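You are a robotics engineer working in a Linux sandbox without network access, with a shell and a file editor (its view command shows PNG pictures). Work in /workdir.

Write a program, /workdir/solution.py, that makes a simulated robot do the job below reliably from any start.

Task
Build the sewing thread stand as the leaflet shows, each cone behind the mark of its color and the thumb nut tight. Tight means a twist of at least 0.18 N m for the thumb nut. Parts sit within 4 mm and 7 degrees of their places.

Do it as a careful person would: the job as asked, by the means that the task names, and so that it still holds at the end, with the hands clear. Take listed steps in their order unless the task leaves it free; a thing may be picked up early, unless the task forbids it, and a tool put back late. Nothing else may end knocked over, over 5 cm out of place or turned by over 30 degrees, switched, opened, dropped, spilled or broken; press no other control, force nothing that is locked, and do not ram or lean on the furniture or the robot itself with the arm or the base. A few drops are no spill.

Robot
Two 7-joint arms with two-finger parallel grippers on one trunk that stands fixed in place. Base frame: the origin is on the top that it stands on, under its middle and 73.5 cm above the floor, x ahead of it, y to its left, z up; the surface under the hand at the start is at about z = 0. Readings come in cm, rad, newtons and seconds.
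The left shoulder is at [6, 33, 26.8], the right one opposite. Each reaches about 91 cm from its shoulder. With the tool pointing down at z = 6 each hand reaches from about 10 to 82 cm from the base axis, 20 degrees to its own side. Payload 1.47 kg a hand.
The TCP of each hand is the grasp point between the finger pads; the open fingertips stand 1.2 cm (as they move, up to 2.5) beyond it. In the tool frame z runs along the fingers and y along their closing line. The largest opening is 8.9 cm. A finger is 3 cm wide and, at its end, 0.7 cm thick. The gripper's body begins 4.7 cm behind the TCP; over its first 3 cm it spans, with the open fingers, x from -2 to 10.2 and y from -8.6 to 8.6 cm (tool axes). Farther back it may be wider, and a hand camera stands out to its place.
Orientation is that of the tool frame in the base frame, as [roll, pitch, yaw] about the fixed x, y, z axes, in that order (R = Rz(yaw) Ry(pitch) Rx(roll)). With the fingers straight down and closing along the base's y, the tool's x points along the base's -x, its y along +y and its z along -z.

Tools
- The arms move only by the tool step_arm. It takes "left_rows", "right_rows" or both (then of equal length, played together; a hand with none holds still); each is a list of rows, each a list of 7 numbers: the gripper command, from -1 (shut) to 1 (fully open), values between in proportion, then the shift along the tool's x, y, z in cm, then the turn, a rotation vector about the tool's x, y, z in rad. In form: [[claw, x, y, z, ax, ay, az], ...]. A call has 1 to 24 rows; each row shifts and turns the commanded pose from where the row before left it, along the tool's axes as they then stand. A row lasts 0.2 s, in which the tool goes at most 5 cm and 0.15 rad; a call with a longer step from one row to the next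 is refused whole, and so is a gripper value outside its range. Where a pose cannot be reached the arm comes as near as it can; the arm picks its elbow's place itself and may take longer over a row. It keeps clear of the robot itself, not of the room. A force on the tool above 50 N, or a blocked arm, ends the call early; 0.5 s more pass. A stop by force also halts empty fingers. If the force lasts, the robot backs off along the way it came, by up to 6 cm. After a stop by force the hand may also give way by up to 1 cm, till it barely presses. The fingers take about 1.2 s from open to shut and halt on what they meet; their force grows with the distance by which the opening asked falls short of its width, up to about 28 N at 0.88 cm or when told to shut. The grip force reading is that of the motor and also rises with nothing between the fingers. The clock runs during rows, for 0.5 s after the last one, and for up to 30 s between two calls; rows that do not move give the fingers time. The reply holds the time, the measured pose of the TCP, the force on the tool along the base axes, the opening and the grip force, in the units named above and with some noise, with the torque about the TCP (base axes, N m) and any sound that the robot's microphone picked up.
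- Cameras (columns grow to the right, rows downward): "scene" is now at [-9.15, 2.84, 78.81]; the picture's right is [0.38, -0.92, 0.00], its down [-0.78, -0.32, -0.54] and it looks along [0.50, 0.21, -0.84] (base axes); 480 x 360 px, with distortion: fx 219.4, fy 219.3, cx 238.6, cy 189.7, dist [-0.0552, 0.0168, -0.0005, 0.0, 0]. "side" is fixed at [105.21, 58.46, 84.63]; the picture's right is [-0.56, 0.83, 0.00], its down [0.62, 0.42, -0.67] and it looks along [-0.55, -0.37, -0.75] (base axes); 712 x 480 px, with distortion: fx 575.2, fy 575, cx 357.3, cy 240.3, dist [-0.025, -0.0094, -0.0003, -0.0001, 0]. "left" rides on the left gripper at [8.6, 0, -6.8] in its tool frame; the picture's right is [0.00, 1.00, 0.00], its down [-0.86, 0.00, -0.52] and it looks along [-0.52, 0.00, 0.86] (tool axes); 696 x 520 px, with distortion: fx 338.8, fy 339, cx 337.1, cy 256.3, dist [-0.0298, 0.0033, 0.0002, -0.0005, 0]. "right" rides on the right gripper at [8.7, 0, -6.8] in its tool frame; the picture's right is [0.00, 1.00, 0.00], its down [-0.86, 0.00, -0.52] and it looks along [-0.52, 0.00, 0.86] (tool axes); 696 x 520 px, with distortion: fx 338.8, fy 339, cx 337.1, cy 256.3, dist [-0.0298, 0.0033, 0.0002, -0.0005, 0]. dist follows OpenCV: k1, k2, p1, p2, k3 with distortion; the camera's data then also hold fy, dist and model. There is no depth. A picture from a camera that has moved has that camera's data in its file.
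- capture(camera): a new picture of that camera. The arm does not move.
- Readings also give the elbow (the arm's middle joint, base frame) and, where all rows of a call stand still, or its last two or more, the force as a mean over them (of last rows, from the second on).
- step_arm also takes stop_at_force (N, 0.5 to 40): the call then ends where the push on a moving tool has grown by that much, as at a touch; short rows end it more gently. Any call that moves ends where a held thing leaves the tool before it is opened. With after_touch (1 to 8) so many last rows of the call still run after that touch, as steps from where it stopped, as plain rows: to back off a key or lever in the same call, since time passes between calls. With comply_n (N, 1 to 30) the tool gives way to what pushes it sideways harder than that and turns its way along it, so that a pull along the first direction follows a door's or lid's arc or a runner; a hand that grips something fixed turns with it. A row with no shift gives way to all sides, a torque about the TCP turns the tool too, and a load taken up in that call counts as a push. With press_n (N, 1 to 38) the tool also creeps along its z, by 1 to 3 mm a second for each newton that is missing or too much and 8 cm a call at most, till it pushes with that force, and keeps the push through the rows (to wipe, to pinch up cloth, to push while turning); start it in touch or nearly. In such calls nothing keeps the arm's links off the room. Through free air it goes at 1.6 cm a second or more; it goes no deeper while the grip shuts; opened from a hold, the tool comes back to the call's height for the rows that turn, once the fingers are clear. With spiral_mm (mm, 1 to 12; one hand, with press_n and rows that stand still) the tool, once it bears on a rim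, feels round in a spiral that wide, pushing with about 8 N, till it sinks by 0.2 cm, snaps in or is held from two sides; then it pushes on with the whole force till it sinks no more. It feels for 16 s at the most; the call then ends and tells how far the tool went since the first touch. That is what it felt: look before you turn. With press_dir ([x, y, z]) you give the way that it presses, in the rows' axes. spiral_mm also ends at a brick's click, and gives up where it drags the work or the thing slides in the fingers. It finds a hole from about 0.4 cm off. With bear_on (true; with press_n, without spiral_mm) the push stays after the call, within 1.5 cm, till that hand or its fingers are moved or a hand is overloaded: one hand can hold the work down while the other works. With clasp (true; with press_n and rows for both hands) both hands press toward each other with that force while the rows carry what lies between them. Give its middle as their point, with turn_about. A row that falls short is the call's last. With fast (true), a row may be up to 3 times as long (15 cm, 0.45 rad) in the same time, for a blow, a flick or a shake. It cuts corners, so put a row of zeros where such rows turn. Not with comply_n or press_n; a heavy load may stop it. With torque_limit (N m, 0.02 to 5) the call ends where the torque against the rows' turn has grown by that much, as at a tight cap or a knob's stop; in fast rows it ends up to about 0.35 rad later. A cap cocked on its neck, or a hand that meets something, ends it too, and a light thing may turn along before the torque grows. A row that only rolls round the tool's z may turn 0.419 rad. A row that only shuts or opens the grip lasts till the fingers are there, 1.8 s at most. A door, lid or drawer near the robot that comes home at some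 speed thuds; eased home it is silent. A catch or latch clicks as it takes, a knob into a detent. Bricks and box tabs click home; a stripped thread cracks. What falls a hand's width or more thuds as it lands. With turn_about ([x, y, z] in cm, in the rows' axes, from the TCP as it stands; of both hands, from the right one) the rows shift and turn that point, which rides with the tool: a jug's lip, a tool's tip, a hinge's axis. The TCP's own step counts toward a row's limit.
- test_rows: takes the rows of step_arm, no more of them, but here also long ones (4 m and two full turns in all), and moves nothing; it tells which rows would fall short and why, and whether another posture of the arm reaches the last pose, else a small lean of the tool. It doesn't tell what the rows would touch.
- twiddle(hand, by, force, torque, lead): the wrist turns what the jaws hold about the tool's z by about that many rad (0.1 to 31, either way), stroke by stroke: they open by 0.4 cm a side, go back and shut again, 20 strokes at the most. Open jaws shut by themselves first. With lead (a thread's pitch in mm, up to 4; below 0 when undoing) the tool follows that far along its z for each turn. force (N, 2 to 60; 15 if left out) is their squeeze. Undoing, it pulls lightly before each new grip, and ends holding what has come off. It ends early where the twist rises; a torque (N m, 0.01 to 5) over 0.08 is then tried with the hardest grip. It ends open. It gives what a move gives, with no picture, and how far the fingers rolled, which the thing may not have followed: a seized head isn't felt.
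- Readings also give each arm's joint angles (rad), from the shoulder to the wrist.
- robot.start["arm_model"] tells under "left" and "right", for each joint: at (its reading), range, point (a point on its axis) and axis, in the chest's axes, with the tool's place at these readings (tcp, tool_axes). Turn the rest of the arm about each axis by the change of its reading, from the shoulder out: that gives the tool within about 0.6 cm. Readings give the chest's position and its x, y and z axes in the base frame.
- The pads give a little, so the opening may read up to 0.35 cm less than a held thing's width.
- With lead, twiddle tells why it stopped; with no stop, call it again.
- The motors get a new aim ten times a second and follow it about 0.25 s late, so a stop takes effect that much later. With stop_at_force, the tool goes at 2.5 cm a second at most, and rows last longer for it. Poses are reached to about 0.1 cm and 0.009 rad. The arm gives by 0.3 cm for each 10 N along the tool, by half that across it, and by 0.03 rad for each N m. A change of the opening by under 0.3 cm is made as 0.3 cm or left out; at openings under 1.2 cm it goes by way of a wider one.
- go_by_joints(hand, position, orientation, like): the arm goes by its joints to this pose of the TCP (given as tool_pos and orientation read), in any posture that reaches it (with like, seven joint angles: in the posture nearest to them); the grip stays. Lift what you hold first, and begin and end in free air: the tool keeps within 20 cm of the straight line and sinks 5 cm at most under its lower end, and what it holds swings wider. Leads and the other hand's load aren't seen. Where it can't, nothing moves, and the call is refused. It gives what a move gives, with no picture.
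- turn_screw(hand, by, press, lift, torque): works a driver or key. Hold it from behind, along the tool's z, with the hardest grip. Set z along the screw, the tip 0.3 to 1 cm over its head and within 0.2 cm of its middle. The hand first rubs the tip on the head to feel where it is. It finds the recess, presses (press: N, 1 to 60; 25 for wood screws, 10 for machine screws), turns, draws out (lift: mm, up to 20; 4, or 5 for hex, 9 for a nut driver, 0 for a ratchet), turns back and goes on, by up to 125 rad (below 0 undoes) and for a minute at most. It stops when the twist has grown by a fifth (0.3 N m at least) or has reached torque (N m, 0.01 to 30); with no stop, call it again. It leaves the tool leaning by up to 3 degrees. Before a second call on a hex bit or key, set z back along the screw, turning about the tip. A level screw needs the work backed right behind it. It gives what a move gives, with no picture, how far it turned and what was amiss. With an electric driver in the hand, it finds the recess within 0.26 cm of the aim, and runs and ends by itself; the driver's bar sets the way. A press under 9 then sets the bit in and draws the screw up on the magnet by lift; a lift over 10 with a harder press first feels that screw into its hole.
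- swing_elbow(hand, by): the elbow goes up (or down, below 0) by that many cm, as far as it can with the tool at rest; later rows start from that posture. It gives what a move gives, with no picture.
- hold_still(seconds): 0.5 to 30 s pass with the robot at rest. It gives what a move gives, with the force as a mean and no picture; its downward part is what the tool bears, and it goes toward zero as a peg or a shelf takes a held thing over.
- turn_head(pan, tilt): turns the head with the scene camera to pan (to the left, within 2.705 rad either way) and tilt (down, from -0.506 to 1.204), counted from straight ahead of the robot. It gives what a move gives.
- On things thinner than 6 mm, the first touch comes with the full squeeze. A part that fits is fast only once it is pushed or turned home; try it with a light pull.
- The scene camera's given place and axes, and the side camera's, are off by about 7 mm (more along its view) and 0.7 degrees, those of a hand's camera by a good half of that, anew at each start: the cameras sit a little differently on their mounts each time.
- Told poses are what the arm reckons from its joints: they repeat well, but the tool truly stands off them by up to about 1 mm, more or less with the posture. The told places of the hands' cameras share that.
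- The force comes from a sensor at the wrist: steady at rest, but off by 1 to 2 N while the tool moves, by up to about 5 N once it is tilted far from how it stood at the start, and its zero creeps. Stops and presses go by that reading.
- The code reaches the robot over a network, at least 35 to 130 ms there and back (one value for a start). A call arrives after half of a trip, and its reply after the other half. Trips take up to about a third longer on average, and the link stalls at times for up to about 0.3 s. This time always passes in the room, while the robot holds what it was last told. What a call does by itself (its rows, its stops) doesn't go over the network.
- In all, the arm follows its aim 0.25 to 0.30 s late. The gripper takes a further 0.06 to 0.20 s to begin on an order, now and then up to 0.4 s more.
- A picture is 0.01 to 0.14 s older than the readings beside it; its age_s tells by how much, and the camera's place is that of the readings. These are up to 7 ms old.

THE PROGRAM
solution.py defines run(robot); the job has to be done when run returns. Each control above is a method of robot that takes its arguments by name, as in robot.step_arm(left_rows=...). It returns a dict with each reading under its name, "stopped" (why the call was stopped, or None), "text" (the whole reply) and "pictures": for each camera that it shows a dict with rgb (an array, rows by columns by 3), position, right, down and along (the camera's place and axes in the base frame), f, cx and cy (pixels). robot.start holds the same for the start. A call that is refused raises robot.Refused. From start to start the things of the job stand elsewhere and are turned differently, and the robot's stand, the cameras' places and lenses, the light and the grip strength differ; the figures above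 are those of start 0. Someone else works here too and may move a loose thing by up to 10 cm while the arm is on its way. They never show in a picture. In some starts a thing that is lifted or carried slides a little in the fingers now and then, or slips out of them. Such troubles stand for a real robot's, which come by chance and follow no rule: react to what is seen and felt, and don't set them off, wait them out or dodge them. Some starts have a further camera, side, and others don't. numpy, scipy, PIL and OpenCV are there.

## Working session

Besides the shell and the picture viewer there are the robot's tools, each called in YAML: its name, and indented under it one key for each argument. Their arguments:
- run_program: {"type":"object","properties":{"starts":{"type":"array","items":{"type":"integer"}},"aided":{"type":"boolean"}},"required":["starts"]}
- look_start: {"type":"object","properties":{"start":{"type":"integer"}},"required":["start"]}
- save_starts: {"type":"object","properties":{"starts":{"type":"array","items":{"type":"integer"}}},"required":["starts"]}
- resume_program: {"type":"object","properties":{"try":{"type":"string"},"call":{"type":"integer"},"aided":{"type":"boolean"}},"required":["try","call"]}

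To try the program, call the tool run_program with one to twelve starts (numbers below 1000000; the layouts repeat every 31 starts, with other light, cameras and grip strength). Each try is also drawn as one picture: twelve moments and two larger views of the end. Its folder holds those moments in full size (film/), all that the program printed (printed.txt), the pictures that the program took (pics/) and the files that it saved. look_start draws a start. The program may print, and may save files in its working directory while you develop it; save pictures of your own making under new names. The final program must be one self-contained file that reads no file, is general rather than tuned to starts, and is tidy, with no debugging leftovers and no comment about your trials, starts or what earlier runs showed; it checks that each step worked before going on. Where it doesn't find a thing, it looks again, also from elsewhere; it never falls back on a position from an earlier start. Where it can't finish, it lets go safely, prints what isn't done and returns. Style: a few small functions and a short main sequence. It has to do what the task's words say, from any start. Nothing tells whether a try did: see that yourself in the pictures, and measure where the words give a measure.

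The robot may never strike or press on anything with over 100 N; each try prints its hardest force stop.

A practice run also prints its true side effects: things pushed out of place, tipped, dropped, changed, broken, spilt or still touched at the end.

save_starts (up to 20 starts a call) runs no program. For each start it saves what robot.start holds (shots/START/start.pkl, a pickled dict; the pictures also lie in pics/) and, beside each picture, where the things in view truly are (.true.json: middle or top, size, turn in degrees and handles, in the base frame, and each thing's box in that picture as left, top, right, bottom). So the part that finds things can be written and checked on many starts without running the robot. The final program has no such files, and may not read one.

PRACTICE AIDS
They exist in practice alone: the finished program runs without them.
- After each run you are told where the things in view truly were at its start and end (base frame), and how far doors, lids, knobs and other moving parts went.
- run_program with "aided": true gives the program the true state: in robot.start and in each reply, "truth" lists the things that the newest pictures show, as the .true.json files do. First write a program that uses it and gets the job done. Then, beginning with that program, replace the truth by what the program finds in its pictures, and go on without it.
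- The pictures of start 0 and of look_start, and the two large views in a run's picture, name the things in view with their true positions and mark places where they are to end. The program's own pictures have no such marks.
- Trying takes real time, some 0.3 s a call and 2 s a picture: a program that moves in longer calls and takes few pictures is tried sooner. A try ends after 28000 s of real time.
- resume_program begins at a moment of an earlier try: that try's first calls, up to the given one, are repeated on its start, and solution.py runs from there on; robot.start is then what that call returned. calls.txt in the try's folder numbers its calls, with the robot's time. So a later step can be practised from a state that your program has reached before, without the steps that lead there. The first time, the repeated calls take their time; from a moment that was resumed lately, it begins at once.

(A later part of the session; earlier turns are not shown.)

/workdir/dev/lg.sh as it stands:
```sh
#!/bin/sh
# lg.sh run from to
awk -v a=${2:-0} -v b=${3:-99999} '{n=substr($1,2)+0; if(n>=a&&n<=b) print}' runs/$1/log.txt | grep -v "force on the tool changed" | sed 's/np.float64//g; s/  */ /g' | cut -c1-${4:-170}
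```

```bash
cd /workdir && F='find (leaflet|board)|centre|slow|place '; dev/lg.sh 017_start43 500 680 190 | grep -v -E "$F" | head -36; echo; dev/lg.sh 017_start43 920 1000 190 | grep -v -E "$F" | head -16
```

```text
[502 1008s] sight v103 nut sup 0.87 moved [-0.78 0.31 0.01 -0.13 -0.1 -0. ] err(mm) [-0.4 -0.2 0.5] tilt 2.7/0
[504 1011s] taken gap 2.76
[506 1015s] step_arm F [0.3, 0.5, 0.5] gap 3.68 heard: thud
[506 1018s] TEST DROP nut [28.54 1.5 12.72]
[507 1020s] PRINT Setback: the nut slipped out. (sup 0.87 v103)
[536 1058s] foot v104 True sup 0.92 moved [-0.02 0.14 0.23 0.02 -0. 0.04] err(mm) [0.4 1.3 0.9] tilt 0.2/0
[536 1058s] loose v104 missing ['nut']
[536 1058s] fallen nut v104 [([67.0, 8.7, 2.9], 75, 0.55), ([67.1, 8.3, 3.0], 104, 0.54), ([29.5, 18.8, 2.2], 170, 0.47), ([24.9, 18.9, 2.2], 169, 0.44)]
[550 1106s] fallen nut v113 [([67.0, 8.8, 3.3], 77, 0.51), ([67.0, 8.7, 2.9], 74, 0.5), ([67.0, 8.5, 3.7], 122, 0.45), ([67.2, 8.0, 2.4], 108, 0.45)]
[550 1106s] fallen nut v113 [([67.0, 8.8, 3.2], 80, 0.53), ([67.0, 8.8, 3.2], 78, 0.52), ([67.0, 8.8, 3.2], 79, 0.52), ([67.0, 8.8, 3.3], 77, 0.51)]
[550 1106s] HUNT nut v104 [([67.0, 8.8, 3.2], 'err(mm) [400. 259.3 23.6] tilt 79.7/180')]
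[550 1106s] TAKE left nut [66.99 9.61 3.02] grip 1 open 4.8 hand 11 tilt 80 lean 90 head -90
[556 1118s] PRINT Setback: the nut is not where it was. (sup 0.24 v116)
[585 1158s] foot v117 True sup 0.93 moved [ 0.11 -0.18 0.05 0.03 -0.02 -0.04] err(mm) [0.5 1.1 0.9] tilt 0.2/0
[585 1158s] loose v117 missing ['nut']
[585 1158s] fallen nut v117 [([67.0, 8.2, 2.8], 103, 0.61), ([67.0, 8.2, 2.9], 76, 0.56), ([67.3, 8.0, 2.4], 103, 0.55), ([29.5, 18.8, 2.2], 170, 0.46)]
[599 1208s] fallen nut v126 [([67.0, 8.1, 2.4], 100, 0.4), ([67.0, 8.0, 2.3], 61, 0.39), ([67.0, 8.2, 3.5], 54, 0.35), ([66.9, 8.7, 2.7], 167, 0.3)]
[599 1208s] fallen nut v126 [([66.9, 8.1, 2.4], 97, 0.43), ([67.1, 7.8, 2.4], 97, 0.18)]
[614 1234s] fallen nut v129 [([29.5, 19.0, 2.1], 179, 0.54), ([29.6, 19.0, 2.1], 175, 0.52), ([29.5, 19.0, 2.1], 176, 0.52), ([29.6, 19.0, 2.1], 174, 0.51)]
[614 1234s] fallen nut v129 [([29.5, 18.9, 2.0], 175, 0.51), ([29.5, 18.9, 2.0], 175, 0.5), ([29.5, 18.9, 2.0], 175, 0.5), ([29.5, 18.9, 2.0], 175, 0.5)]
[614 1234s] HUNT nut v117 [([29.5, 19.0, 2.1], 'err(mm) [ 25.2 360.8 13. ] tilt 178.8/180')]
[614 1234s] no plan nut [29.52 18.98 2.1 ] depth 0.5
[614 1234s] no plan nut [29.52 18.98 2.1 ] depth 0.0
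[614 1234s] TAKE left nut [29.54 18.98 2.9 ] grip 2 open 4.8 hand 59 tilt 179 lean -122 head -128
[620 1261s] sight v132 nut sup 0.77 moved [ 0.99 -0.79 -0.22 -0.08 0.43 -0. ] err(mm) [ 25.6 362.1 13.2] tilt 179.1/180
[623 1267s] PRINT Setback: the nut is not where it was. (sup 0.46 v133)
[652 1309s] foot v134 True sup 0.93 moved [0.01 0.03 0.18 0.03 0. 0.01] err(mm) [0.5 1.2 1.1] tilt 0.2/0
[652 1309s] loose v134 missing ['nut']
[652 1309s] fallen nut v134 [([67.1, 8.7, 2.9], 75, 0.6), ([67.1, 8.7, 2.9], 106, 0.56), ([66.8, 8.1, 2.4], 102, 0.54), ([80.6, 23.1, 2.3], 75, 0.53)]
[666 1357s] fallen nut v143 [([67.0, 8.0, 2.5], 108, 0.47), ([67.0, 8.6, 2.8], 71, 0.44), ([67.0, 7.9, 2.3], 70, 0.44), ([67.0, 8.6, 2.9], 73, 0.42)]
[666 1357s] fallen nut v143 [([67.0, 8.1, 2.5], 107, 0.49), ([67.0, 8.0, 2.5], 107, 0.46), ([67.0, 8.0, 2.5], 107, 0.44), ([67.0, 8.0, 2.5], 108, 0.44)]
[666 1357s] HUNT nut v134 [([67.0, 8.1, 2.5], 'err(mm) [399.6 251.6 16.7] tilt 107.2/180')]
[666 1357s] no plan nut [66.96 8.06 2.47] depth 0.5
[666 1357s] no plan nut [66.96 8.06 2.47] depth 0.0
[666 1357s] no plan nut [66.96 8.06 2.47] depth 0.0
[666 1357s] TAKE left nut [66.86 7.3 2.7 ] grip 1 open 3.6 hand 18 tilt 107 lean 90 head 82

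[922 1934s] PRINT Setback: the nut is not where it was. (sup 0.35 v210)
[951 1972s] foot v211 True sup 0.94 moved [ 0.24 0.06 0.13 0.01 -0. 0.09] err(mm) [0.8 1.2 1. ] tilt 0.4/0
[951 1972s] loose v211 missing ['nut']
[951 1972s] fallen nut v211 [([67.0, 8.2, 2.8], 103, 0.65), ([67.0, 8.7, 2.8], 77, 0.63), ([24.8, 18.8, 2.2], 170, 0.46), ([29.5, 18.8, 2.2], 171, 0.46)]
[965 2022s] fallen nut v220 [([67.1, 8.1, 2.4], 98, 0.42), ([67.0, 8.0, 2.3], 62, 0.39), ([66.9, 8.6, 3.4], 126, 0.36), ([66.8, 8.7, 2.6], 174, 0.34)]
[965 2022s] fallen nut v220 [([67.1, 8.0, 2.4], 98, 0.36), ([67.1, 7.8, 2.3], 90, 0.25)]
[980 2046s] fallen nut v223 [([25.0, 18.9, 2.1], 177, 0.52), ([24.9, 18.9, 2.1], 175, 0.51), ([24.9, 18.9, 2.1], 174, 0.5), ([24.9, 19.0, 2.1], 178, 0.5)]
[980 2046s] fallen nut v223 [([24.9, 18.9, 2.1], 176, 0.52), ([24.9, 18.9, 2.1], 175, 0.52), ([24.9, 18.9, 2.1], 175, 0.52), ([24.9, 18.9, 2.1], 175, 0.51)]
[980 2046s] HUNT nut v211 [([24.9, 18.9, 2.1], 'err(mm) [-20.8 360.1 12.6] tilt 175.6/180')]
[980 2046s] no plan nut [24.92 18.91 2.06] depth 0.5
[980 2046s] no plan nut [24.92 18.91 2.06] depth 0.0
[980 2046s] TAKE left nut [24.97 18.95 2.86] grip 2 open 4.8 hand 61 tilt 176 lean -122 head -95
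[986 2080s] sight v226 nut sup 0.65 moved [ 0.32 -0.25 -0.14 0.28 0.03 -0. ] err(mm) [-21.2 360. 12.8] tilt 175.3/180
[989 2086s] sight v227 nut sup 0.52 moved [-0.02 0.41 -0.29 0.05 -0.05 0. ] err(mm) [-21. 360.4 13. ] tilt 175.3/180
[990 2088s] PRINT Setback: the fingers did not close on the nut. (sup 0.52 v227)
```

```bash
cd /workdir && F='find (leaflet|board)|centre|slow|place |fallen|loose v'; dev/lg.sh 017_start48 455 900 170 | grep -v -E "$F" | head -60
```

```text
[455 912s] taken gap 2.74
[457 920s] PUT nut [50. 6.65 17.33] tilt 0 hand 21
[459 921s] grip v89 sup 0.64 moved [-0.02 -0.03 0.04 -0.01 -0.06 -0. ] err(mm) [-0.1 -0.3 0.1] tilt 0.1/1
[459 921s] sight v89 guide sup 0.93 moved [ 0.24 0.39 -0.31 0.07 -0.01 0.02] err(mm) [-0.3 -0.7 0.5] tilt 1.0/0
[460 924s] TEST DROP nut [49.61 8.5 19.24]
[461 926s] PRINT Setback: the nut slipped out. (sup 0.93 v89)
[489 967s] foot v90 True sup 0.93 moved [-0.29 0.02 0.11 0.02 -0. -0.04] err(mm) [0.1 0. 0.4] tilt 0.1/0
[518 1042s] HUNT nut v90 [([29.6, 19.0, 2.1], 'err(mm) [222.7 188.8 12.6] tilt 177.1/0')]
[518 1042s] no plan nut [29.57 18.98 2.06] depth 0.5
[518 1042s] no plan nut [29.57 18.98 2.06] depth 0.0
[518 1042s] TAKE left nut [29.53 18.98 2.86] grip 2 open 4.8 hand 56 tilt 177 lean -122 head -137
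[524 1072s] sight v105 nut sup 0.87 moved [ 0.16 0.71 -0.22 -0.4 -0.11 0. ] err(mm) [222.6 189.6 12.8] tilt 176.9/0
[527 1078s] PRINT Setback: the nut is not where it was. (sup 0.40 v106)
[556 1121s] foot v107 True sup 0.93 moved [ 0.31 -0.19 -0.13 0.03 -0. 0.02] err(mm) [ 0.4 -0.2 0.3] tilt 0.1/0
[570 1170s] HUNT nut v107 [([67.0, 8.3, 2.5], 'err(mm) [596.9 81.8 17.3] tilt 63.3/0')]
[570 1170s] TAKE left nut [67.01 8.99 2.17] grip 1 open 4.8 hand 13 tilt 63 lean 75 head -93
[576 1182s] PRINT Setback: the nut is not where it was. (sup 0.48 v119)
[605 1224s] foot v120 True sup 0.91 moved [-0.37 -0.02 0.18 0.03 -0.01 0.01] err(mm) [ 0. -0.2 0.5] tilt 0.2/0
[634 1301s] HUNT nut v120 [([29.6, 18.9, 2.0], 'err(mm) [222.6 188.5 12.2] tilt 176.3/0')]
[634 1301s] no plan nut [29.56 18.95 2.02] depth 0.5
[634 1301s] no plan nut [29.56 18.95 2.02] depth 0.0
[634 1301s] TAKE left nut [29.52 18.97 2.82] grip 2 open 4.8 hand 59 tilt 176 lean -122 head 55
[640 1327s] sight v135 nut sup 0.56 moved [-0.04 -0.4 -0.18 0.11 0.08 0. ] err(mm) [222.2 188.3 12.4] tilt 176.4/0
[641 1331s] PRINT Setback: the hand did not get to the nut. (sup 0.56 v135)
[670 1369s] foot v136 True sup 0.90 moved [ 0.06 0.28 -0.14 0.01 0.01 -0. ] err(mm) [0.1 0.1 0.3] tilt 0.2/0
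[684 1420s] HUNT nut v136 [([67.0, 8.7, 2.3], 'err(mm) [596.9 85.9 14.7] tilt 69.3/0')]
[684 1420s] TAKE left nut [67. 7.94 1.99] grip 1 open 4.8 hand 21 tilt 69 lean -55 head -79
[690 1436s] sight v148 nut sup 0.34 moved [-0. -0. 0. -0. -0. -0.] err(mm) [596.9 85.9 14.7] tilt 69.3/0
[693 1442s] sight v149 nut sup 0.34 moved [-0. -0. 0. -0. -0. -0.] err(mm) [596.9 85.9 14.7] tilt 69.3/0
[695 1444s] step_arm F [-0.2, 0.2, -1.4] gap 0.0 stopped in row 4 (left hand): the held thing left the tool; the commanded pose is now the measured one
[695 1445s] PRINT Setback: the nut slipped out. (sup 0.34 v149)
[724 1486s] foot v150 True sup 0.89 moved [-6.13 -0.28 -0.12 0.01 -0.02 -0.07] err(mm) [-0.1 -0.2 0.2] tilt 0.2/0
[753 1561s] HUNT nut v150 [([33.5, 19.0, 2.0], 'err(mm) [261.9 189.1 12.4] tilt 174.5/0')]
[753 1561s] no plan nut [33.49 19.01 2.04] depth 0.5
[753 1561s] no plan nut [33.49 19.01 2.04] depth 0.0
[753 1561s] TAKE left nut [33.42 19.01 2.84] grip 2 open 4.8 hand 57 tilt 174 lean -122 head -113
[759 1592s] sight v165 nut sup 0.64 moved [-0. -0.35 -0.19 0.25 0.01 0. ] err(mm) [261.6 189.2 12.6] tilt 174.7/0
[762 1598s] PRINT Setback: the nut is not where it was. (sup 0.43 v166)
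[791 1643s] foot v167 True sup 0.90 moved [-0.22 -0.03 0.28 0.01 -0.05 0.02] err(mm) [-0.3 -0.2 0.5] tilt 0.2/0
[820 1718s] HUNT nut v167 [([33.3, 19.0, 2.0], 'err(mm) [260.1 188.8 12.4] tilt 175.1/0')]
[820 1718s] no plan nut [33.31 18.98 2.04] depth 0.5
[820 1718s] no plan nut [33.31 18.98 2.04] depth 0.0
[820 1718s] TAKE left nut [33.37 19.01 2.84] grip 2 open 4.8 hand 54 tilt 175 lean -122 head 52
[826 1745s] sight v182 nut sup 0.50 moved [-0.42 -0.24 -0.14 -0.04 -0.2 0. ] err(mm) [260.2 188.3 12.5] tilt 175.2/0
[829 1750s] PRINT Setback: the nut is not where it was. (sup 0.34 v183)
[860 1794s] foot v184 True sup 0.91 moved [ 0.13 0.29 0.09 0.03 -0.02 -0.03] err(mm) [-0.2 0.1 0.5] tilt 0.3/0
[874 1846s] HUNT nut v184 [([66.4, 8.0, 2.2], 'err(mm) [590.8 79.2 14.5] tilt 67.0/0')]
[874 1846s] no plan nut [66.38 8.02 2.25] depth 0.5
[874 1846s] no plan nut [66.38 8.02 2.25] depth 0.0
[874 1846s] no plan nut [66.38 8.02 2.25] depth 0.0
[874 1846s] TAKE left nut [66.4 8.76 1.94] grip 1 open 3.6 hand 14 tilt 67 lean -75 head 88
[880 1876s] sight v196 nut sup 0.42 moved [ 0. 0. -0. -0. 0. -0.] err(mm) [590.8 79.2 14.5] tilt 67.0/0
[883 1882s] sight v197 nut sup 0.42 moved [ 0. 0. -0. -0. 0. -0.] err(mm) [590.8 79.2 14.5] tilt 67.0/0
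[887 1891s] PRINT Setback: the nut did not come up. (sup 0.42 v197)
```

```bash
cd /workdir && F='find (leaflet|board)|centre|slow|place |fallen|carry off'; for a in "41 290 340" "43 340 390" "48 240 290" "40 560 660" "44 400 480"; do set -- $a; echo "== $1"; dev/lg.sh 017_start$1 $2 $3 165 | grep -v -E "$F" | head -14; done
```

```text
== 41
[293 545s] sight v58 cone sup 0.95 moved [-0.02 -0.27 -0.54 -0.09 -0.04 -0. ] err(mm) [-0.6 -0.6 -0.7] tilt 0.5/0
[296 551s] PRINT Setback: the cone is not where it was. (sup 0.00 v59)
[325 588s] foot v60 True sup 0.90 moved [ 0.34 0.58 0.26 -0. 0.03 0.01] err(mm) [-0.6 0.3 -0.8] tilt 0.1/0
[325 588s] loose v60 c[33, 7, 5] c[25, 9, 5] g[74, 24, 2] n[18, 22, 2] missing ['cone']
[334 628s] HUNT cone v60 [([81.6, 18.0, 4.4], 'err(mm) [ 0.5 -2.1 -1.2] tilt 0.6/0')]
[334 628s] TAKE left cone yellow [81.65 17.96 0.76] grip 0 open 5.8 hand 20 tilt 1 lean 20 head -9
[340 641s] sight v71 cone sup 0.92 moved [-0.75 0.62 0.29 0.25 -0.02 0. ] err(mm) [-0. -1.3 -0.9] tilt 0.4/0
== 43
[341 670s] sight v65 cone sup 1.00 moved [ 0.55 0.62 0.5 0.28 -0.65 -0. ] err(mm) [ 0.6 -0. 1.8] tilt 0.9/0
[341 670s] TAKE left cone red [24.56 8.52 0.98] grip 0 open 5.8 hand 20 tilt 0 lean 20 head 60
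[347 678s] sight v66 cone sup 0.92 moved [-0.25 -0.28 -0.22 0.05 -0.06 0. ] err(mm) [ 0.3 -0.1 0.8] tilt 0.1/0
[350 684s] PRINT Setback: the cone is not where it was. (sup 0.00 v67)
[379 722s] foot v68 True sup 0.92 moved [-0.16 0.54 0.16 0.03 0.03 0.11] err(mm) [0.4 1.2 0.7] tilt 0.1/0
[379 722s] loose v68 g[75, 24, 3] n[16, 15, 2] missing ['cone']
[388 765s] HUNT cone v68 [([29.0, 15.0, 4.6], 'err(mm) [0.7 0.5 0.5] tilt 0.5/0')]
[388 765s] TAKE left cone red [28.98 14.99 0.93] grip 0 open 5.8 hand 20 tilt 1 lean 20 head -138
== 48
[245 454s] sight v44 cone sup 0.98 moved [-0.16 -0.5 0.01 -0.28 0.1 -0. ] err(mm) [ 0.2 -0.4 0.9] tilt 0.2/0
[248 460s] PRINT Setback: the cone is not where it was. (sup 0.00 v45)
[277 501s] foot v46 True sup 0.94 moved [ 0.32 -0.07 0.33 0.02 -0.02 0.01] err(mm) [ 0.2 -0.2 0.2] tilt 0.1/0
[277 501s] loose v46 c[32, 8, 5] c[25, 8, 5] g[75, 24, 3] n[18, 22, 2] missing ['cone']
[286 543s] HUNT cone v46 [([77.2, 16.3, 4.5], 'err(mm) [ 0.7 -0.4 -0.3] tilt 0.0/0')]
[286 543s] TAKE left cone yellow [77.17 16.26 0.85] grip 0 open 5.8 hand 20 tilt 0 lean 20 head 6
== 40
[560 1113s] foot v105 True sup 0.87 moved [ 0.17 -0.08 -0.09 0.03 -0.02 0.11] 
[560 1113s] loose v105 missing ['nut']
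[574 1164s] HUNT nut v105 [([31.0, 0.7, 0.9], '')]
[574 1164s] no plan nut [30.99 0.71 0.88] depth 0.5
[574 1164s] no plan nut [30.99 0.71 0.88] depth 0.0
[574 1164s] TAKE left nut [30.98 0.66 1.68] grip 2 open 4.8 hand 48 tilt 176 lean -128 head -92
[580 1184s] sight v117 nut sup 0.71 moved [-0.12 0.08 0.59 0. 0.07 0. ] 
[583 1190s] sight v118 nut sup 0.69 moved [ 0.9 0.35 -0.49 -0.01 0. -0. ] 
[585 1193s] taken gap 2.81
[585 1193s] PRINT Setback: no way to put the nut down. (sup 0.69 v118)
[590 1203s] TEST DROP nut [30.96 0.69 3.08]
[591 1205s] PRINT Setback: the nut slipped out. (sup 0.69 v118)
[624 1265s] foot v119 True sup 0.88 moved [-0.1 -0.03 0.3 0. -0.02 0.03] err(mm) [-1. 0.9 0.2] tilt 0.2/0
[624 1265s] loose v119 missing ['nut']
== 44
[411 791s] HUNT nut v64 [([33.0, 0.7, 0.8], '')]
[411 791s] no plan nut [33.02 0.72 0.83] depth 0.5
[411 791s] no plan nut [33.02 0.72 0.83] depth 0.0
[411 791s] TAKE left nut [33.01 0.71 1.63] grip 2 open 4.8 hand 51 tilt 179 lean -128 head -79
[417 811s] sight v76 nut sup 0.79 moved [-0.78 0.35 0.14 -0.01 0.07 0. ] 
[420 817s] sight v77 nut sup 0.51 moved [ 1.25 0.39 0.06 -0.01 0.01 0. ] 
[422 820s] taken gap 2.72
[422 820s] PRINT Setback: no way to put the nut down. (sup 0.51 v77)
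[427 831s] lower 0.00 F [-1.1, -0.5, -2.1] gap 2.72
[458 878s] foot v78 True sup 0.91 moved [ 0.02 -0.02 0.33 0.03 -0.01 -0.01] err(mm) [-0.9 0.6 0. ] tilt 0.3/0
[458 878s] loose v78 n[33, 1, 1] missing []
[458 878s] no plan nut [33.01 0.67 0.94] depth 0.5
[458 878s] no plan nut [33.01 0.67 0.94] depth 0.0
[458 878s] TAKE left nut [32.99 0.64 1.74] grip 2 open 4.8 hand 57 tilt 177 lean -122 head -67
```

```bash
cd /workdir && F='find (leaflet|board)|centre|slow|place |fallen|carry off|sight v|foot v|lower|taken gap|grip v|loose v|no plan'; dev/lg.sh 017_start41 420 1300 150 | grep -v -E "$F" | head -70
```

```text
[426 820s] TEST DROP cone [35.52 10.55 10.23]
[427 822s] PRINT Setback: the cone slipped out. (sup 0.98 v90)
[470 905s] HUNT cone v91 [([31.9, 14.7, 2.8], 'err(mm) [-0.6 0.5 -0.4] tilt 94.4/95')]
[470 905s] TAKE left cone blue [33.86 11.69 3.04] grip 3 open 5.7 hand 4 tilt 94 lean 90 head 122
[477 924s] PRINT Setback: the hand did not get to the cone. (sup 0.83 v103)
[506 962s] TAKE left cone blue [33.86 11.67 3.1 ] grip 4 open 6.1 hand 21 tilt 94 lean 80 head 125
[520 1016s] PUT cone [41.46 12.75 4.16] tilt 0 hand 80
[531 1036s] TAKE left cone red [24.51 8.52 0.93] grip 0 open 5.8 hand 20 tilt 0 lean 20 head 60
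[546 1077s] PUT cone [58.37 12.65 4.14] tilt 0 hand 20
[557 1099s] TAKE left guide [74.48 23.55 2.1 ] grip 0 open 4.2 hand 11 tilt 4 lean 10 head -1
[571 1122s] step_arm F [1.2, -0.1, 1.0] gap 0.0 stopped in row 1 (left hand): the held thing left the tool; the commanded pose is now the measured one
[571 1122s] PRINT Setback: the guide slipped out. (sup 0.89 v122)
[614 1212s] HUNT guide v123 [([66.3, 11.1, 3.1], 'err(mm) [-1. -0.8 -1. ] tilt 10.5/11')]
[614 1212s] TAKE left guide [66.32 11.05 2.71] grip 0 open 4.2 hand 1 tilt 10 lean 10 head 96
[628 1244s] PUT guide [49.94 6.65 15.74] tilt 0 hand 10
[645 1268s] TAKE left nut [18.01 22.11 0.95] grip 0 open 4.8 hand 22 tilt 2 lean -20 head -45
[658 1295s] step_arm F [1.2, 0.1, 1.4] gap 3.64 heard: thud
[658 1296s] TEST DROP nut [33.98 3.71 16.07]
[659 1298s] PRINT Setback: the nut slipped out. (sup 0.79 v141)
[703 1385s] HUNT nut v142 [([42.1, 2.7, 0.9], 'err(mm) [-0.4 -0.7 0.5] tilt 3.0/0')]
[703 1385s] TAKE left guide [50. 6.75 15.83] grip 1 open 4.2 hand 1 tilt 1 lean 0 head 180
[716 1429s] step_arm F [1.2, 0.2, 1.9] gap 0.0 stopped in row 9 (left hand): the held thing left the tool; the commanded pose is now the measured one
[716 1431s] PRINT Setback: the guide slipped out. (sup 0.91 v155)
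[759 1515s] HUNT guide v156 [([54.8, 29.3, 0.9], 'err(mm) [-0.3 -0.2 -0.5] tilt 5.3/170')]
[759 1515s] TAKE left guide [54.78 29.24 0.55] grip 1 open 4.2 hand 5 tilt 5 lean 0 head 167
[774 1573s] PUT guide [49.95 6.72 15.76] tilt 0 hand 0
[784 1590s] TAKE left guide [49.9 6.62 15.79] grip 1 open 4.2 hand 1 tilt 1 lean 0 head 180
[794 1626s] PUT guide [49.98 24.02 1.16] tilt 0 hand 0
[798 1638s] TAKE left nut [42.06 2.82 0.03] grip 0 open 3.6 hand 28 tilt 2 lean 20 head -78
[808 1656s] step_arm F [0.6, 1.1, 1.6] gap 0.0 stopped in row 1 (left hand): the held thing left the tool; the commanded pose is now the measured one
[808 1658s] PRINT Setback: the fingers did not close on the nut. (sup 0.77 v175)
[849 1746s] swing off [-0.13 -0.09 0.77 -0.01 -0.01 0. ] [ 0.01 -0. -0.01 -0.02 -0.01 0.02 0.01]
[851 1747s] HUNT nut v176 [([44.0, 1.0, 0.8], 'err(mm) [-1. 0.1 0.2] tilt 1.2/0')]
[851 1747s] TAKE left guide [50.11 24.17 0.9 ] grip 1 open 4.2 hand 1 tilt 1 lean 0 head -150
[865 1777s] PUT guide [49.9 6.65 15.75] tilt 0 hand 1
[876 1795s] TAKE left guide [49.95 6.7 15.77] grip 1 open 4.2 hand 1 tilt 1 lean 0 head -180
[886 1826s] PUT guide [58.98 24. 1.15] tilt 0 hand 0
[890 1837s] TAKE left mast [49.97 6.69 2.28] grip 0 open 4.9 hand 0 tilt 0 lean 0 head -180
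[904 1883s] PUT mast [43.98 24.02 1.14] tilt 0 hand 0
[908 1895s] TAKE left nut [44.01 0.99 0.02] grip 0 open 3.6 hand 27 tilt 1 lean 20 head -78
[917 1912s] step_arm F [1.6, 0.8, 2.4] gap 0.0 stopped in row 1 (left hand): the held thing left the tool; the commanded pose is now the measured one
[917 1914s] PRINT Setback: the fingers did not close on the nut. (sup 0.87 v197)
[946 1954s] TAKE left mast [44.04 24.05 0.91] grip 0 open 4.9 hand 0 tilt 0 lean 0 head 59
[958 1993s] PUT mast [49.94 6.7 2.27] tilt 0 hand 1
[972 2013s] TAKE left guide [59.15 24.12 0.91] grip 1 open 4.2 hand 1 tilt 1 lean 0 head -150
[985 2037s] PUT guide [50.05 6.76 15.76] tilt 0 hand 0
[1008 2067s] TAKE left guide [49.93 6.65 15.72] grip 1 open 4.2 hand 1 tilt 1 lean 0 head -179
[1018 2099s] PUT guide [58.99 23.99 1.18] tilt 0 hand 0
[1022 2111s] TAKE left mast [50. 6.75 2.3 ] grip 0 open 4.9 hand 0 tilt 0 lean 0 head -180
[1032 2138s] step_arm F [0.7, 0.4, 1.0] gap 0.0 stopped in row 8 (left hand): the held thing left the tool; the commanded pose is now the measured one
[1032 2140s] PRINT Setback: the mast slipped out. (sup 0.86 v220)
[1069 2209s] TAKE left guide [59.1 24.05 0.93] grip 1 open 4.2 hand 1 tilt 1 lean 0 head -150
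[1082 2238s] PUT guide [49.93 6.63 15.75] tilt 0 hand 0
[1096 2259s] TAKE left guide [50.14 6.71 15.8 ] grip 1 open 4.2 hand 1 tilt 1 lean 0 head 1
[1107 2297s] PUT guide [55.99 23.99 1.14] tilt 0 hand 0
[1111 2309s] TAKE left cone blue [41.43 12.84 4.23] grip 0 open 5.8 hand 20 tilt 0 lean 20 head 15
[1126 2359s] PUT cone [40.99 24.02 1.12] tilt 0 hand 20
[1130 2370s] TAKE left nut [42.77 0.41 0.39] grip 0 open 3.6 hand 11 tilt 13 lean 20 head 82
[1144 2403s] PUT nut [28.96 8.04 1.1 ] tilt 0 hand 20
[1148 2414s] PRINT Setback: the nut could not be taken as it lay, so room was made. (sup 0.78 v242)
[1177 2449s] TAKE left cone blue [41.15 24.15 0.9 ] grip 0 open 5.8 hand 20 tilt 0 lean 20 head -120
[1190 2494s] PUT cone [41.47 12.73 4.17] tilt 0 hand 20
[1202 2515s] TAKE left guide [56.12 24.11 0.91] grip 1 open 4.2 hand 1 tilt 1 lean 0 head -150
[1216 2545s] PUT guide [50.04 6.72 15.73] tilt 0 hand 0
[1235 2570s] TAKE left nut [29.02 8.1 0.94] grip 0 open 4.8 hand 2 tilt 2 lean 0 head -60
[1248 2596s] PUT nut [50.08 6.71 17.23] tilt 0 hand 0
[1267 2623s] twiddle F [0.9, 0.0, 1.7] gap 4.22 fingers rolled: 17.628|strokes: 7
[1268 2689s] twiddle F [0.9, 0.2, 1.5] gap 4.22 fingers rolled: 15.708|strokes: 6
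[1269 2752s] twiddle F [1.1, 0.2, 1.6] gap 4.25 fingers rolled: 4.852|strokes: 4|stopped: the twist at the wrist rose to the torque asked for
[1272 2797s] swing off [ 0.02 0.03 -0.04 -0. -0. 0.01] [-0.32 -0. 0.32 0. 0. 0. 0. ]
```

```bash
cd /workdir && ls && wc -l src/*.py && cat build.sh && cat src/a_geometry.py src/b_kit.py
```

```text
build.sh
dev
lay.py
lay2.py
mont.py
pics
runs
shots
solution.py
src
src_013
start0
  203 src/a_geometry.py
  142 src/b_kit.py
  176 src/c_vision.py
  174 src/d_search.py
  146 src/e_arm.py
  185 src/f_plan.py
  181 src/g_bench.py
  186 src/h_handle.py
  319 src/i_steps.py
  114 src/z_debug.py
 1826 total
#!/bin/sh
cd /workdir
if [ "$1" = final ]; then cat src/[a-y]_*.py > solution.py; else cat src/[a-z]_*.py | sed "s/^#DROPS/_DROP = dict($1)/" > solution.py; fi
python -c "import ast;ast.parse(open('solution.py').read())" && wc -l solution.py
"""Builds the sewing thread stand.

The left arm does the work. Its hand camera finds every part by matching the
part's outline to the edges in the pictures. Lengths are in cm, poses are 4x4
matrices, and a part's own frame lies at the middle of its underside.
"""
from collections import Counter
from contextlib import suppress
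from copy import copy
from dataclasses import dataclass
from functools import lru_cache
from itertools import chain, permutations, product
from typing import Callable, NamedTuple

import cv2
import numpy as np
from numpy.linalg import inv, norm
from scipy.ndimage import map_coordinates
from scipy.optimize import least_squares
from scipy.spatial.transform import Rotation


class Setback(Exception):
    """A step did not work out and may be tried again."""


class NoWay(Setback):
    """The arm cannot get to a pose, and has not set out for it."""


class Lost(Setback):
    """A thing is not where it was thought to be."""

    def __init__(self, message, thing=None):
        super().__init__(message)
        self.thing = thing


# ------------------------------------------------------------------- poses

def frame(step):
    """The pose for [x, y, z, rotation vector], or a stack of poses for a stack of steps."""
    step = np.asarray(step, float)
    pose = np.zeros(step.shape[:-1] + (4, 4))
    pose[..., :3, :3] = Rotation.from_rotvec(step[..., 3:]).as_matrix()
    pose[..., :3, 3] = step[..., :3]
    pose[..., 3, 3] = 1
    return pose


def step_of(pose):
    return np.r_[pose[:3, 3], Rotation.from_matrix(pose[:3, :3]).as_rotvec()]


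def shift(x=0.0, y=0.0, z=0.0):
    return frame([x, y, z, 0, 0, 0])


def turn(x=0.0, y=0.0, z=0.0):
    """A turn by a rotation vector given in degrees."""
    return frame(np.radians([0, 0, 0, x, y, z]))


def apply(pose, points):
    return points @ np.swapaxes(pose[..., :3, :3], -1, -2) + pose[..., None, :3, 3]


def apart(a, b, lever):
    """How far two poses are apart; their turn counts at a lever of the given length."""
    return norm(step_of(inv(a) @ b) * [1, 1, 1, lever, lever, lever])


def tilt_between(a, b):
    """The angle in degrees between the z axes of two poses."""
    return np.degrees(np.arccos(np.clip(a[:3, 2] @ b[:3, 2], -1, 1)))


def upright(pose, like):
    """A slightly leaning pose, with its z axis set along that of `like`."""
    return pose @ frame([0, 0, 0, *np.cross([0, 0, 1], like[:3, 2] @ pose[:3, :3])])


def hand_turn(heading, lean):
    """Fingers down, camera on the side `heading`, fingertips leaning to that side."""
    return turn(z=heading) @ turn(y=-lean) @ turn(x=180)


# ------------------------------------------------------------------ shapes

@dataclass
class Solid:
    """An upright box or tapered rod. `drawn` names its visible edges: top, bottom, sides."""
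    low: np.ndarray
    high: np.ndarray
    radii: tuple
    drawn: str

    def distance(self, points):
        """How far the points lie outside (below 0: inside)."""
        offset = points - (self.low + self.high) / 2
        beyond = np.abs(offset) - (self.high - self.low) / 2
        if self.radii:
            radius = np.interp(points[..., 2], [self.low[2], self.high[2]], self.radii)
            beyond = np.stack([norm(offset[..., :2], axis=-1) - radius, beyond[..., 2]], -1)
        return norm(beyond.clip(0), axis=-1) + beyond.max(-1).clip(None, 0)

    def hides(self, points, eye, margin):
        """Which points this solid, grown by `margin`, hides from an eye in its housing."""
        ray = eye - points + 1e-9
        ray *= 1 - 3.5 / norm(ray, axis=1, keepdims=True)
        ends = (np.array([[self.low - margin], [self.high + margin]]) - points) / ray
        enter, leave = ends.min(0).max(1).clip(0), ends.max(0).min(1).clip(None, 1)
        if not self.radii:
            return enter < leave
        along = np.linspace(enter, leave, 9)[..., None]
        return (enter < leave) & (self.distance(points + along * ray).min(0) < margin)

    def outline(self, height, spacing, most=16):
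        """Points round the solid at a share of its height, and the directions there."""
        centre, half = (self.low + self.high) / 2, (self.high - self.low) / 2
        centre[2] = np.interp(height, [0, 1], [self.low[2], self.high[2]])
        if self.radii:
            radius = np.interp(height, [0, 1], self.radii)
            angles = 2 * np.pi * spread(np.clip(6.3 * radius / spacing, 12, 2 * most))
            x, y = np.cos(angles), np.sin(angles)
            return centre + radius * np.c_[x, y, 0 * x], np.c_[-y, x, 0 * x]
        points, ways = [], []
        for way, side in product(np.eye(3)[:2], (-1, 1)):
            shares = 2 * spread(np.clip(2 * half @ way / spacing, 2, most)) - 1
            points += [centre + half * (t * way + side * way[[1, 0, 2]]) for t in shares]
            ways += [way] * len(shares)
        return np.array(points), np.array(ways)

    def edges(self, spacing):
        """Rows of point, direction, radius, taper and side; side is 0 but on a rod's flanks."""
        rows = []
        for height, letter in enumerate("bt"):
            if letter in self.drawn:
                rows += [[*p, *way, 0, 0, 0] for p, way in zip(*self.outline(height, spacing))]
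        length = self.high[2] - self.low[2]
        for share in spread(np.clip(length / spacing, 2, 12)) if "s" in self.drawn else []:
            z = self.low[2] + share * length
            if self.radii:
                x, y = (self.low + self.high)[:2] / 2
                radius, taper = np.interp(share, [0, 1], self.radii), np.diff(self.radii)[0] / length
                rows += [[x, y, z, 0, 0, 1, radius, taper, side] for side in (-1, 1)]
            else:
                corners = product(*zip(self.low[:2], self.high[:2]))
                rows += [[x, y, z, 0, 0, 1, 0, 0, 0] for x, y in corners]
        return rows


def spread(count):
    return (np.arange(int(count)) + 0.5) / int(count)


def box(length, width, z0, z1, drawn="", x=0.0, y=0.0):
    return Solid(np.array([x - length / 2, y - width / 2, z0]),
                 np.array([x + length / 2, y + width / 2, z1]), (), drawn)


def rod(r0, r1, z0, z1, drawn="", x=0.0, y=0.0):
    r = max(r0, r1)
    return Solid(np.array([x - r, y - r, z0]), np.array([x + r, y + r, z1]), (r0, r1), drawn)


def hole(radius, z, x=0.0, y=0.0):
    return rod(radius, radius, z, z, "t", x, y)


class Shape:
    """Solids that make up one thing; those with no height are lines on its faces."""

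    def __init__(self, *solids, spacing=0.35):
        self.solids = [s for s in solids if s.high[2] > s.low[2]]
        self.rows = np.array([row for s in solids for row in s.edges(spacing)])
        self.bounds = Solid(np.min([s.low for s in solids], 0), np.max([s.high for s in solids], 0), (), "")
        self.height = self.bounds.high[2]
        self.skin = np.vstack([s.outline(height, 0.9)[0] for s in self.solids for height in
                               np.linspace(0, 1, 2 + int(s.high[2] - s.low[2]))])

    def distance(self, points):
        return np.min([s.distance(points) for s in self.solids], 0)

    def hides(self, points, eye, margin):
        hidden = self.bounds.hides(points, eye, margin + 0.2)
        if hidden.any():
            hidden[hidden] = np.any([s.hides(points[hidden], eye, margin) for s in self.solids], 0)
        return hidden

    def edges(self, eye, which=slice(None)):
        """Edge points and directions as seen from `eye` (one place or a stack of them)."""
        rows = self.rows[which]
        radius, taper, side = rows[:, 6:].T
        sight = eye[..., None, :] - rows[:, :3]
        level = np.hypot(sight[..., 0], sight[..., 1]) + 1e-9
        cos = ((radius + taper * sight[..., 2]) / level).clip(-1, 1)
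        sin = side * np.sqrt(1 - cos ** 2)
        x, y = sight[..., 0] / level, sight[..., 1] / level
        outward = np.stack([x * cos - y * sin, y * cos + x * sin, 0 * x], -1)
        return rows[:, :3] + radius[:, None] * outward, rows[:, 3:6] + taper[:, None] * outward


# ----------------------------------------------------------------- the kit

BOARD_TOP = 0.9
BOSSES = (-8.5, 0.0, 8.5)
SOCKET_Y, MARK_Y = -6.0, 2.65
PLATE_TOP, BOSS_TOP, SOCKET_TOP = 1.4, 2.8, 3.6
SADDLE_FLOOR = 13.5

FOOT = Shape(
    box(25.0, 11.2, 0, 1.2, "t", y=-2.13), box(24.4, 10.6, 1.2, PLATE_TOP, y=-2.13),
    box(2.66, 2.15, PLATE_TOP, 3.57, "t", y=SOCKET_Y), box(1.67, 1.19, 3.57, 3.57, "t", y=SOCKET_Y),
    *[rod(1.22, 1.22, PLATE_TOP, 2.67, "t", x) for x in BOSSES],
    *[hole(0.45, 2.67, x) for x in BOSSES],
    *[box(2.43, 0.83, PLATE_TOP, PLATE_TOP, "t", x, MARK_Y) for x in BOSSES])
MAST = Shape(
    box(1.58, 1.08, 0, 12.95, "bs"),
    box(2.35, 2.86, 12.95, SADDLE_FLOOR, "b"),
    box(2.35, 2.36, SADDLE_FLOOR, SADDLE_FLOOR, "t"),
    *[box(2.35, 0.25, SADDLE_FLOOR, 13.9, "t", y=y) for y in (-1.305, 1.305)],
    rod(0.39, 0.39, SADDLE_FLOOR, 15.4, "ts"))
SPINDLE = Shape(rod(0.28, 0.4, 0, 0.12, "b"), rod(0.4, 0.4, 0.12, 7.88, "bts"), rod(0.4, 0.28, 7.88, 8.0, "t"))
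HOLDER = Shape(
    rod(2.21, 2.21, 0, 0.4, "bt"), rod(1.255, 1.255, 0.4, 1.8, "s"),
    rod(1.255, 0.96, 1.8, 3.2, "ts"), hole(0.49, 3.2), hole(0.49, 0))
CONE = Shape(
    rod(2.18, 2.18, 0, 0.5, "b"), rod(2.2, 1.71, 0.5, 6.49, "ts"), rod(1.7, 1.16, 6.49, 6.84),
    rod(1.155, 1.155, 6.84, 7.24, "bt"), hole(0.89, 7.24))
GUIDE = Shape(
    box(21.0, 2.2, 0, 0.8, "bts"), hole(0.45, 0), hole(0.45, 0.8),
    *[hole(0.27, z, x) for z in (0, 0.8) for x in (-9.0, -3.5, 3.5, 9.0)])
NUT = Shape(
    rod(1.03, 1.03, 0, 0.45, "b"), rod(1.39, 1.39, 0.45, 1.5, "bs"), rod(1.39, 1.354, 1.5, 1.6, "t"),
    hole(0.48, 1.6), hole(0.48, 0), spacing=0.25)
BOARD = Shape(
    box(76.0, 23.5, -3.0, BOARD_TOP, "t"),
    box(2.7, 2.2, BOARD_TOP, 3.1, "t", 17.0, -7.5),
    *[rod(1.14, 1.14, BOARD_TOP, 1.85, "t", x, 3.0) for x in (-16.0, -20.5, -25.0)],
    *[box(1.0, 3.6, BOARD_TOP, 2.1, "", x, 7.5) for x in (18.5, 30.5)])
LEAFLET = Shape(box(42.0, 30.0, -8.0, 0, y=15.0), box(42.0, 9.5, 0, 0, "t", y=4.75),
                box(15.1, 6.8, 0, 0, "t", 10.05, 4.6))
LEAFLET_SLOPE = 60.4
TABLE = Shape(box(200.0, 200.0, -5.0, 0, "t"))
PILLAR = Shape(rod(6.4, 6.4, 0, 2.0, "t"), rod(5.2, 5.2, 2.0, 16.0), rod(6.5, 6.5, 16.0, 33.0))
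TRUNK = Shape(rod(5.2, 5.2, 0, 8.0, "t"), box(21.0, 6.5, 7.0, 11.5, x=-2.0), rod(3.5, 3.5, 11.5, 40.0, x=-2.5))


class Grip(NamedTuple):
    """A way to hold a part."""
    width: float          # between the fingers
    tips: float           # height of the fingertips over the part's underside
    leans: tuple          # of the hand against the part's axis, the best first
    tilts: list           # of the part, at which it can be set down from this grip
    bite: float = None    # for a part on its side: how far the fingertips reach past its axis
    along: float = 0      # how far from that axis it is gripped
    base: np.ndarray = np.eye(4)    # the frame in which all this is meant


class Kind(NamedTuple):
    """How a kind of part is handled."""
    turns: list           # after which it looks the same
    depth: float          # how far it sinks into or over what takes it
    play: float           # it is home when it stops less than this over its place
    grips: list           # for a standing part first, then for a fallen one


def flipped(shape):
    return shift(z=shape.height) @ turn(x=180)


def by_its_faces(low, high, tips, along=0):
    """A grip for a part on its side, on the faces at two heights of it."""
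    return Grip(high - low, tips, (0,), LEVEL, along=along, base=shift(z=(low + high) / 2) @ turn(x=90))


def tilted(*angles):
    return [turn(y=angle) for angle in angles]


ROUND, TWO_WAYS = [turn(z=angle) for angle in range(0, 360, 15)], [np.eye(4), turn(z=180)]
LEVEL, FLAT = tilted(0), tilted(90, -90)
SIDEWAYS = (80, 70, 90, 60, 105, -85, -105, 120, -65)
BY_AN_END = [(9.7, (20, 35, 50)), (-9.7, (-20, -35, -50))]
KINDS = {
    "mast": Kind(TWO_WAYS, 2.2, 0.4, [
        Grip(2.9, 11.9, (0, 15, 30, -15), LEVEL),
        *[Grip(width, tips, SIDEWAYS, FLAT, bite, base=turn(z=face))
          for tips in (8.0, 9.6, 5.5, 2.0) for width, bite, face in ((1.1, 0.7, 0), (1.6, 0.5, 90))]]),
    "spindle": Kind(ROUND + [flipped(SPINDLE) @ heading for heading in ROUND], 1.4, 0.4, [
        Grip(0.8, 5.0, (15, 25, 5, 35, 45, -15), LEVEL),
        *[Grip(0.8, tips, SIDEWAYS, FLAT, 0.1) for tips in (4.0, 5.6, 2.6)],
        *[by_its_faces(0, SPINDLE.height, -0.12, along) for along in (0, 1.3, -1.3)]]),
    "holder": Kind(ROUND, 6.6, 0.4, [
        Grip(2.45, 0.7, (25, 35, 15, 45, 55, 0, -15), LEVEL), Grip(2.45, 1.1, (25, 45, 0, -20), LEVEL),
        Grip(2.45, 0.7, (90, 100, -90), tilted(35, -35, 114, -114), 0.4),
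        Grip(4.4, -0.4, (60, 80, 100, -60, -90, 120, -120), tilted(35, -35, 114, -114), 1.0),
        Grip(4.4, 2.2, (20, 0, 40, -20), tilted(50, -50, 0), base=flipped(HOLDER)),
        by_its_faces(0, 0.4, 1.45), by_its_faces(0, HOLDER.height, -0.2)]),
    "cone": Kind(ROUND, 6.1, 0.4, [
        Grip(3.8, 3.2, (20, 30, 10, 0, 40, -15, 50), LEVEL), Grip(3.7, 4.2, (20, 0, 40), LEVEL),
        *[Grip(width, tips, SIDEWAYS, LEVEL + FLAT, bite) for width, tips, bite in (
            (3.9, 2.8, 1.4), (3.7, 4.2, 0.7), (4.1, 0.8, 0.7))],
        by_its_faces(0, CONE.height, -0.7), Grip(4.2, 4.5, (60, -50, 20, 0), FLAT + LEVEL, base=flipped(CONE))]),
    "guide": Kind(TWO_WAYS + [flipped(GUIDE) @ heading for heading in TWO_WAYS], 2.0, 0.26, [
        Grip(2.2, -0.3, (10, 0, 20, -10), LEVEL, along=3.2),
        *[Grip(2.2, 0.25, (0, 8, -8), LEVEL, along=along) for along in (3.2, 5.5, -3.2, 8.5, -7.0)],
        *[Grip(2.2, 0.25, leans, LEVEL, along=along) for along, leans in BY_AN_END],
        *[by_its_faces(0, GUIDE.height, 0.1, along)._replace(leans=leans, tilts=[turn(x=40)])
          for along, leans in [(3.2, (0,)), (7.0, (0,)), *BY_AN_END]]]),
    "nut": Kind(ROUND, 0.5, 0.26, [
        Grip(2.75, 0.4, (0, 10, -10, 20, -20, 30, 45), LEVEL),
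        Grip(2.75, 0.1, (60, 75, -55, -75, 90), tilted(25, -25) + FLAT, 1.0),
        Grip(2.75, 0.3, (58, 52), FLAT, 1.5, base=flipped(NUT)), by_its_faces(0, NUT.height, -0.3),
        Grip(2.75, 0.25, (0, 15, -15, 30, 45), LEVEL, base=flipped(NUT))])}


@lru_cache
def hand_shape(gap):
    """The gripper with its camera, in the tool frame."""
    half, tip = gap / 2, fingertip(gap)
    fingers = [solid for side in (-1, 1) for solid in (
        box(3.0, 0.75, tip - 1.9, tip, y=side * (half + 0.375)),
        box(3.0, 1.4, tip - 4.4, tip - 1.9, y=side * (half + 0.7)),
        box(2.6, 2.8, -4.7, tip - 4.4, y=side * (half + 1.4)))]
    knuckles = box(1.8, min(17.2, 10.6 + gap), -9.0, -2.8 - 0.25 * gap)
    return Shape(*fingers, knuckles, box(5.8, 10.0, -8.0, -4.7), box(7.5, 10.0, -15.0, -8.0),
                 box(2.6, 3.4, -11.6, -8.0, x=-4.5), box(5.0, 1.2, -12.5, -8.0, x=6.0),
                 box(3.4, 2.8, -9.8, -6.2, x=9.5))


def fingertip(gap):
    """How far the fingertips stand beyond the TCP."""
    return np.sqrt(5.47 ** 2 - (gap / 2 - 0.95) ** 2) - 3.0


@dataclass(eq=False)
class Thing:
    name: str
    shape: Shape
    pose: np.ndarray
    colour: str = ""
```

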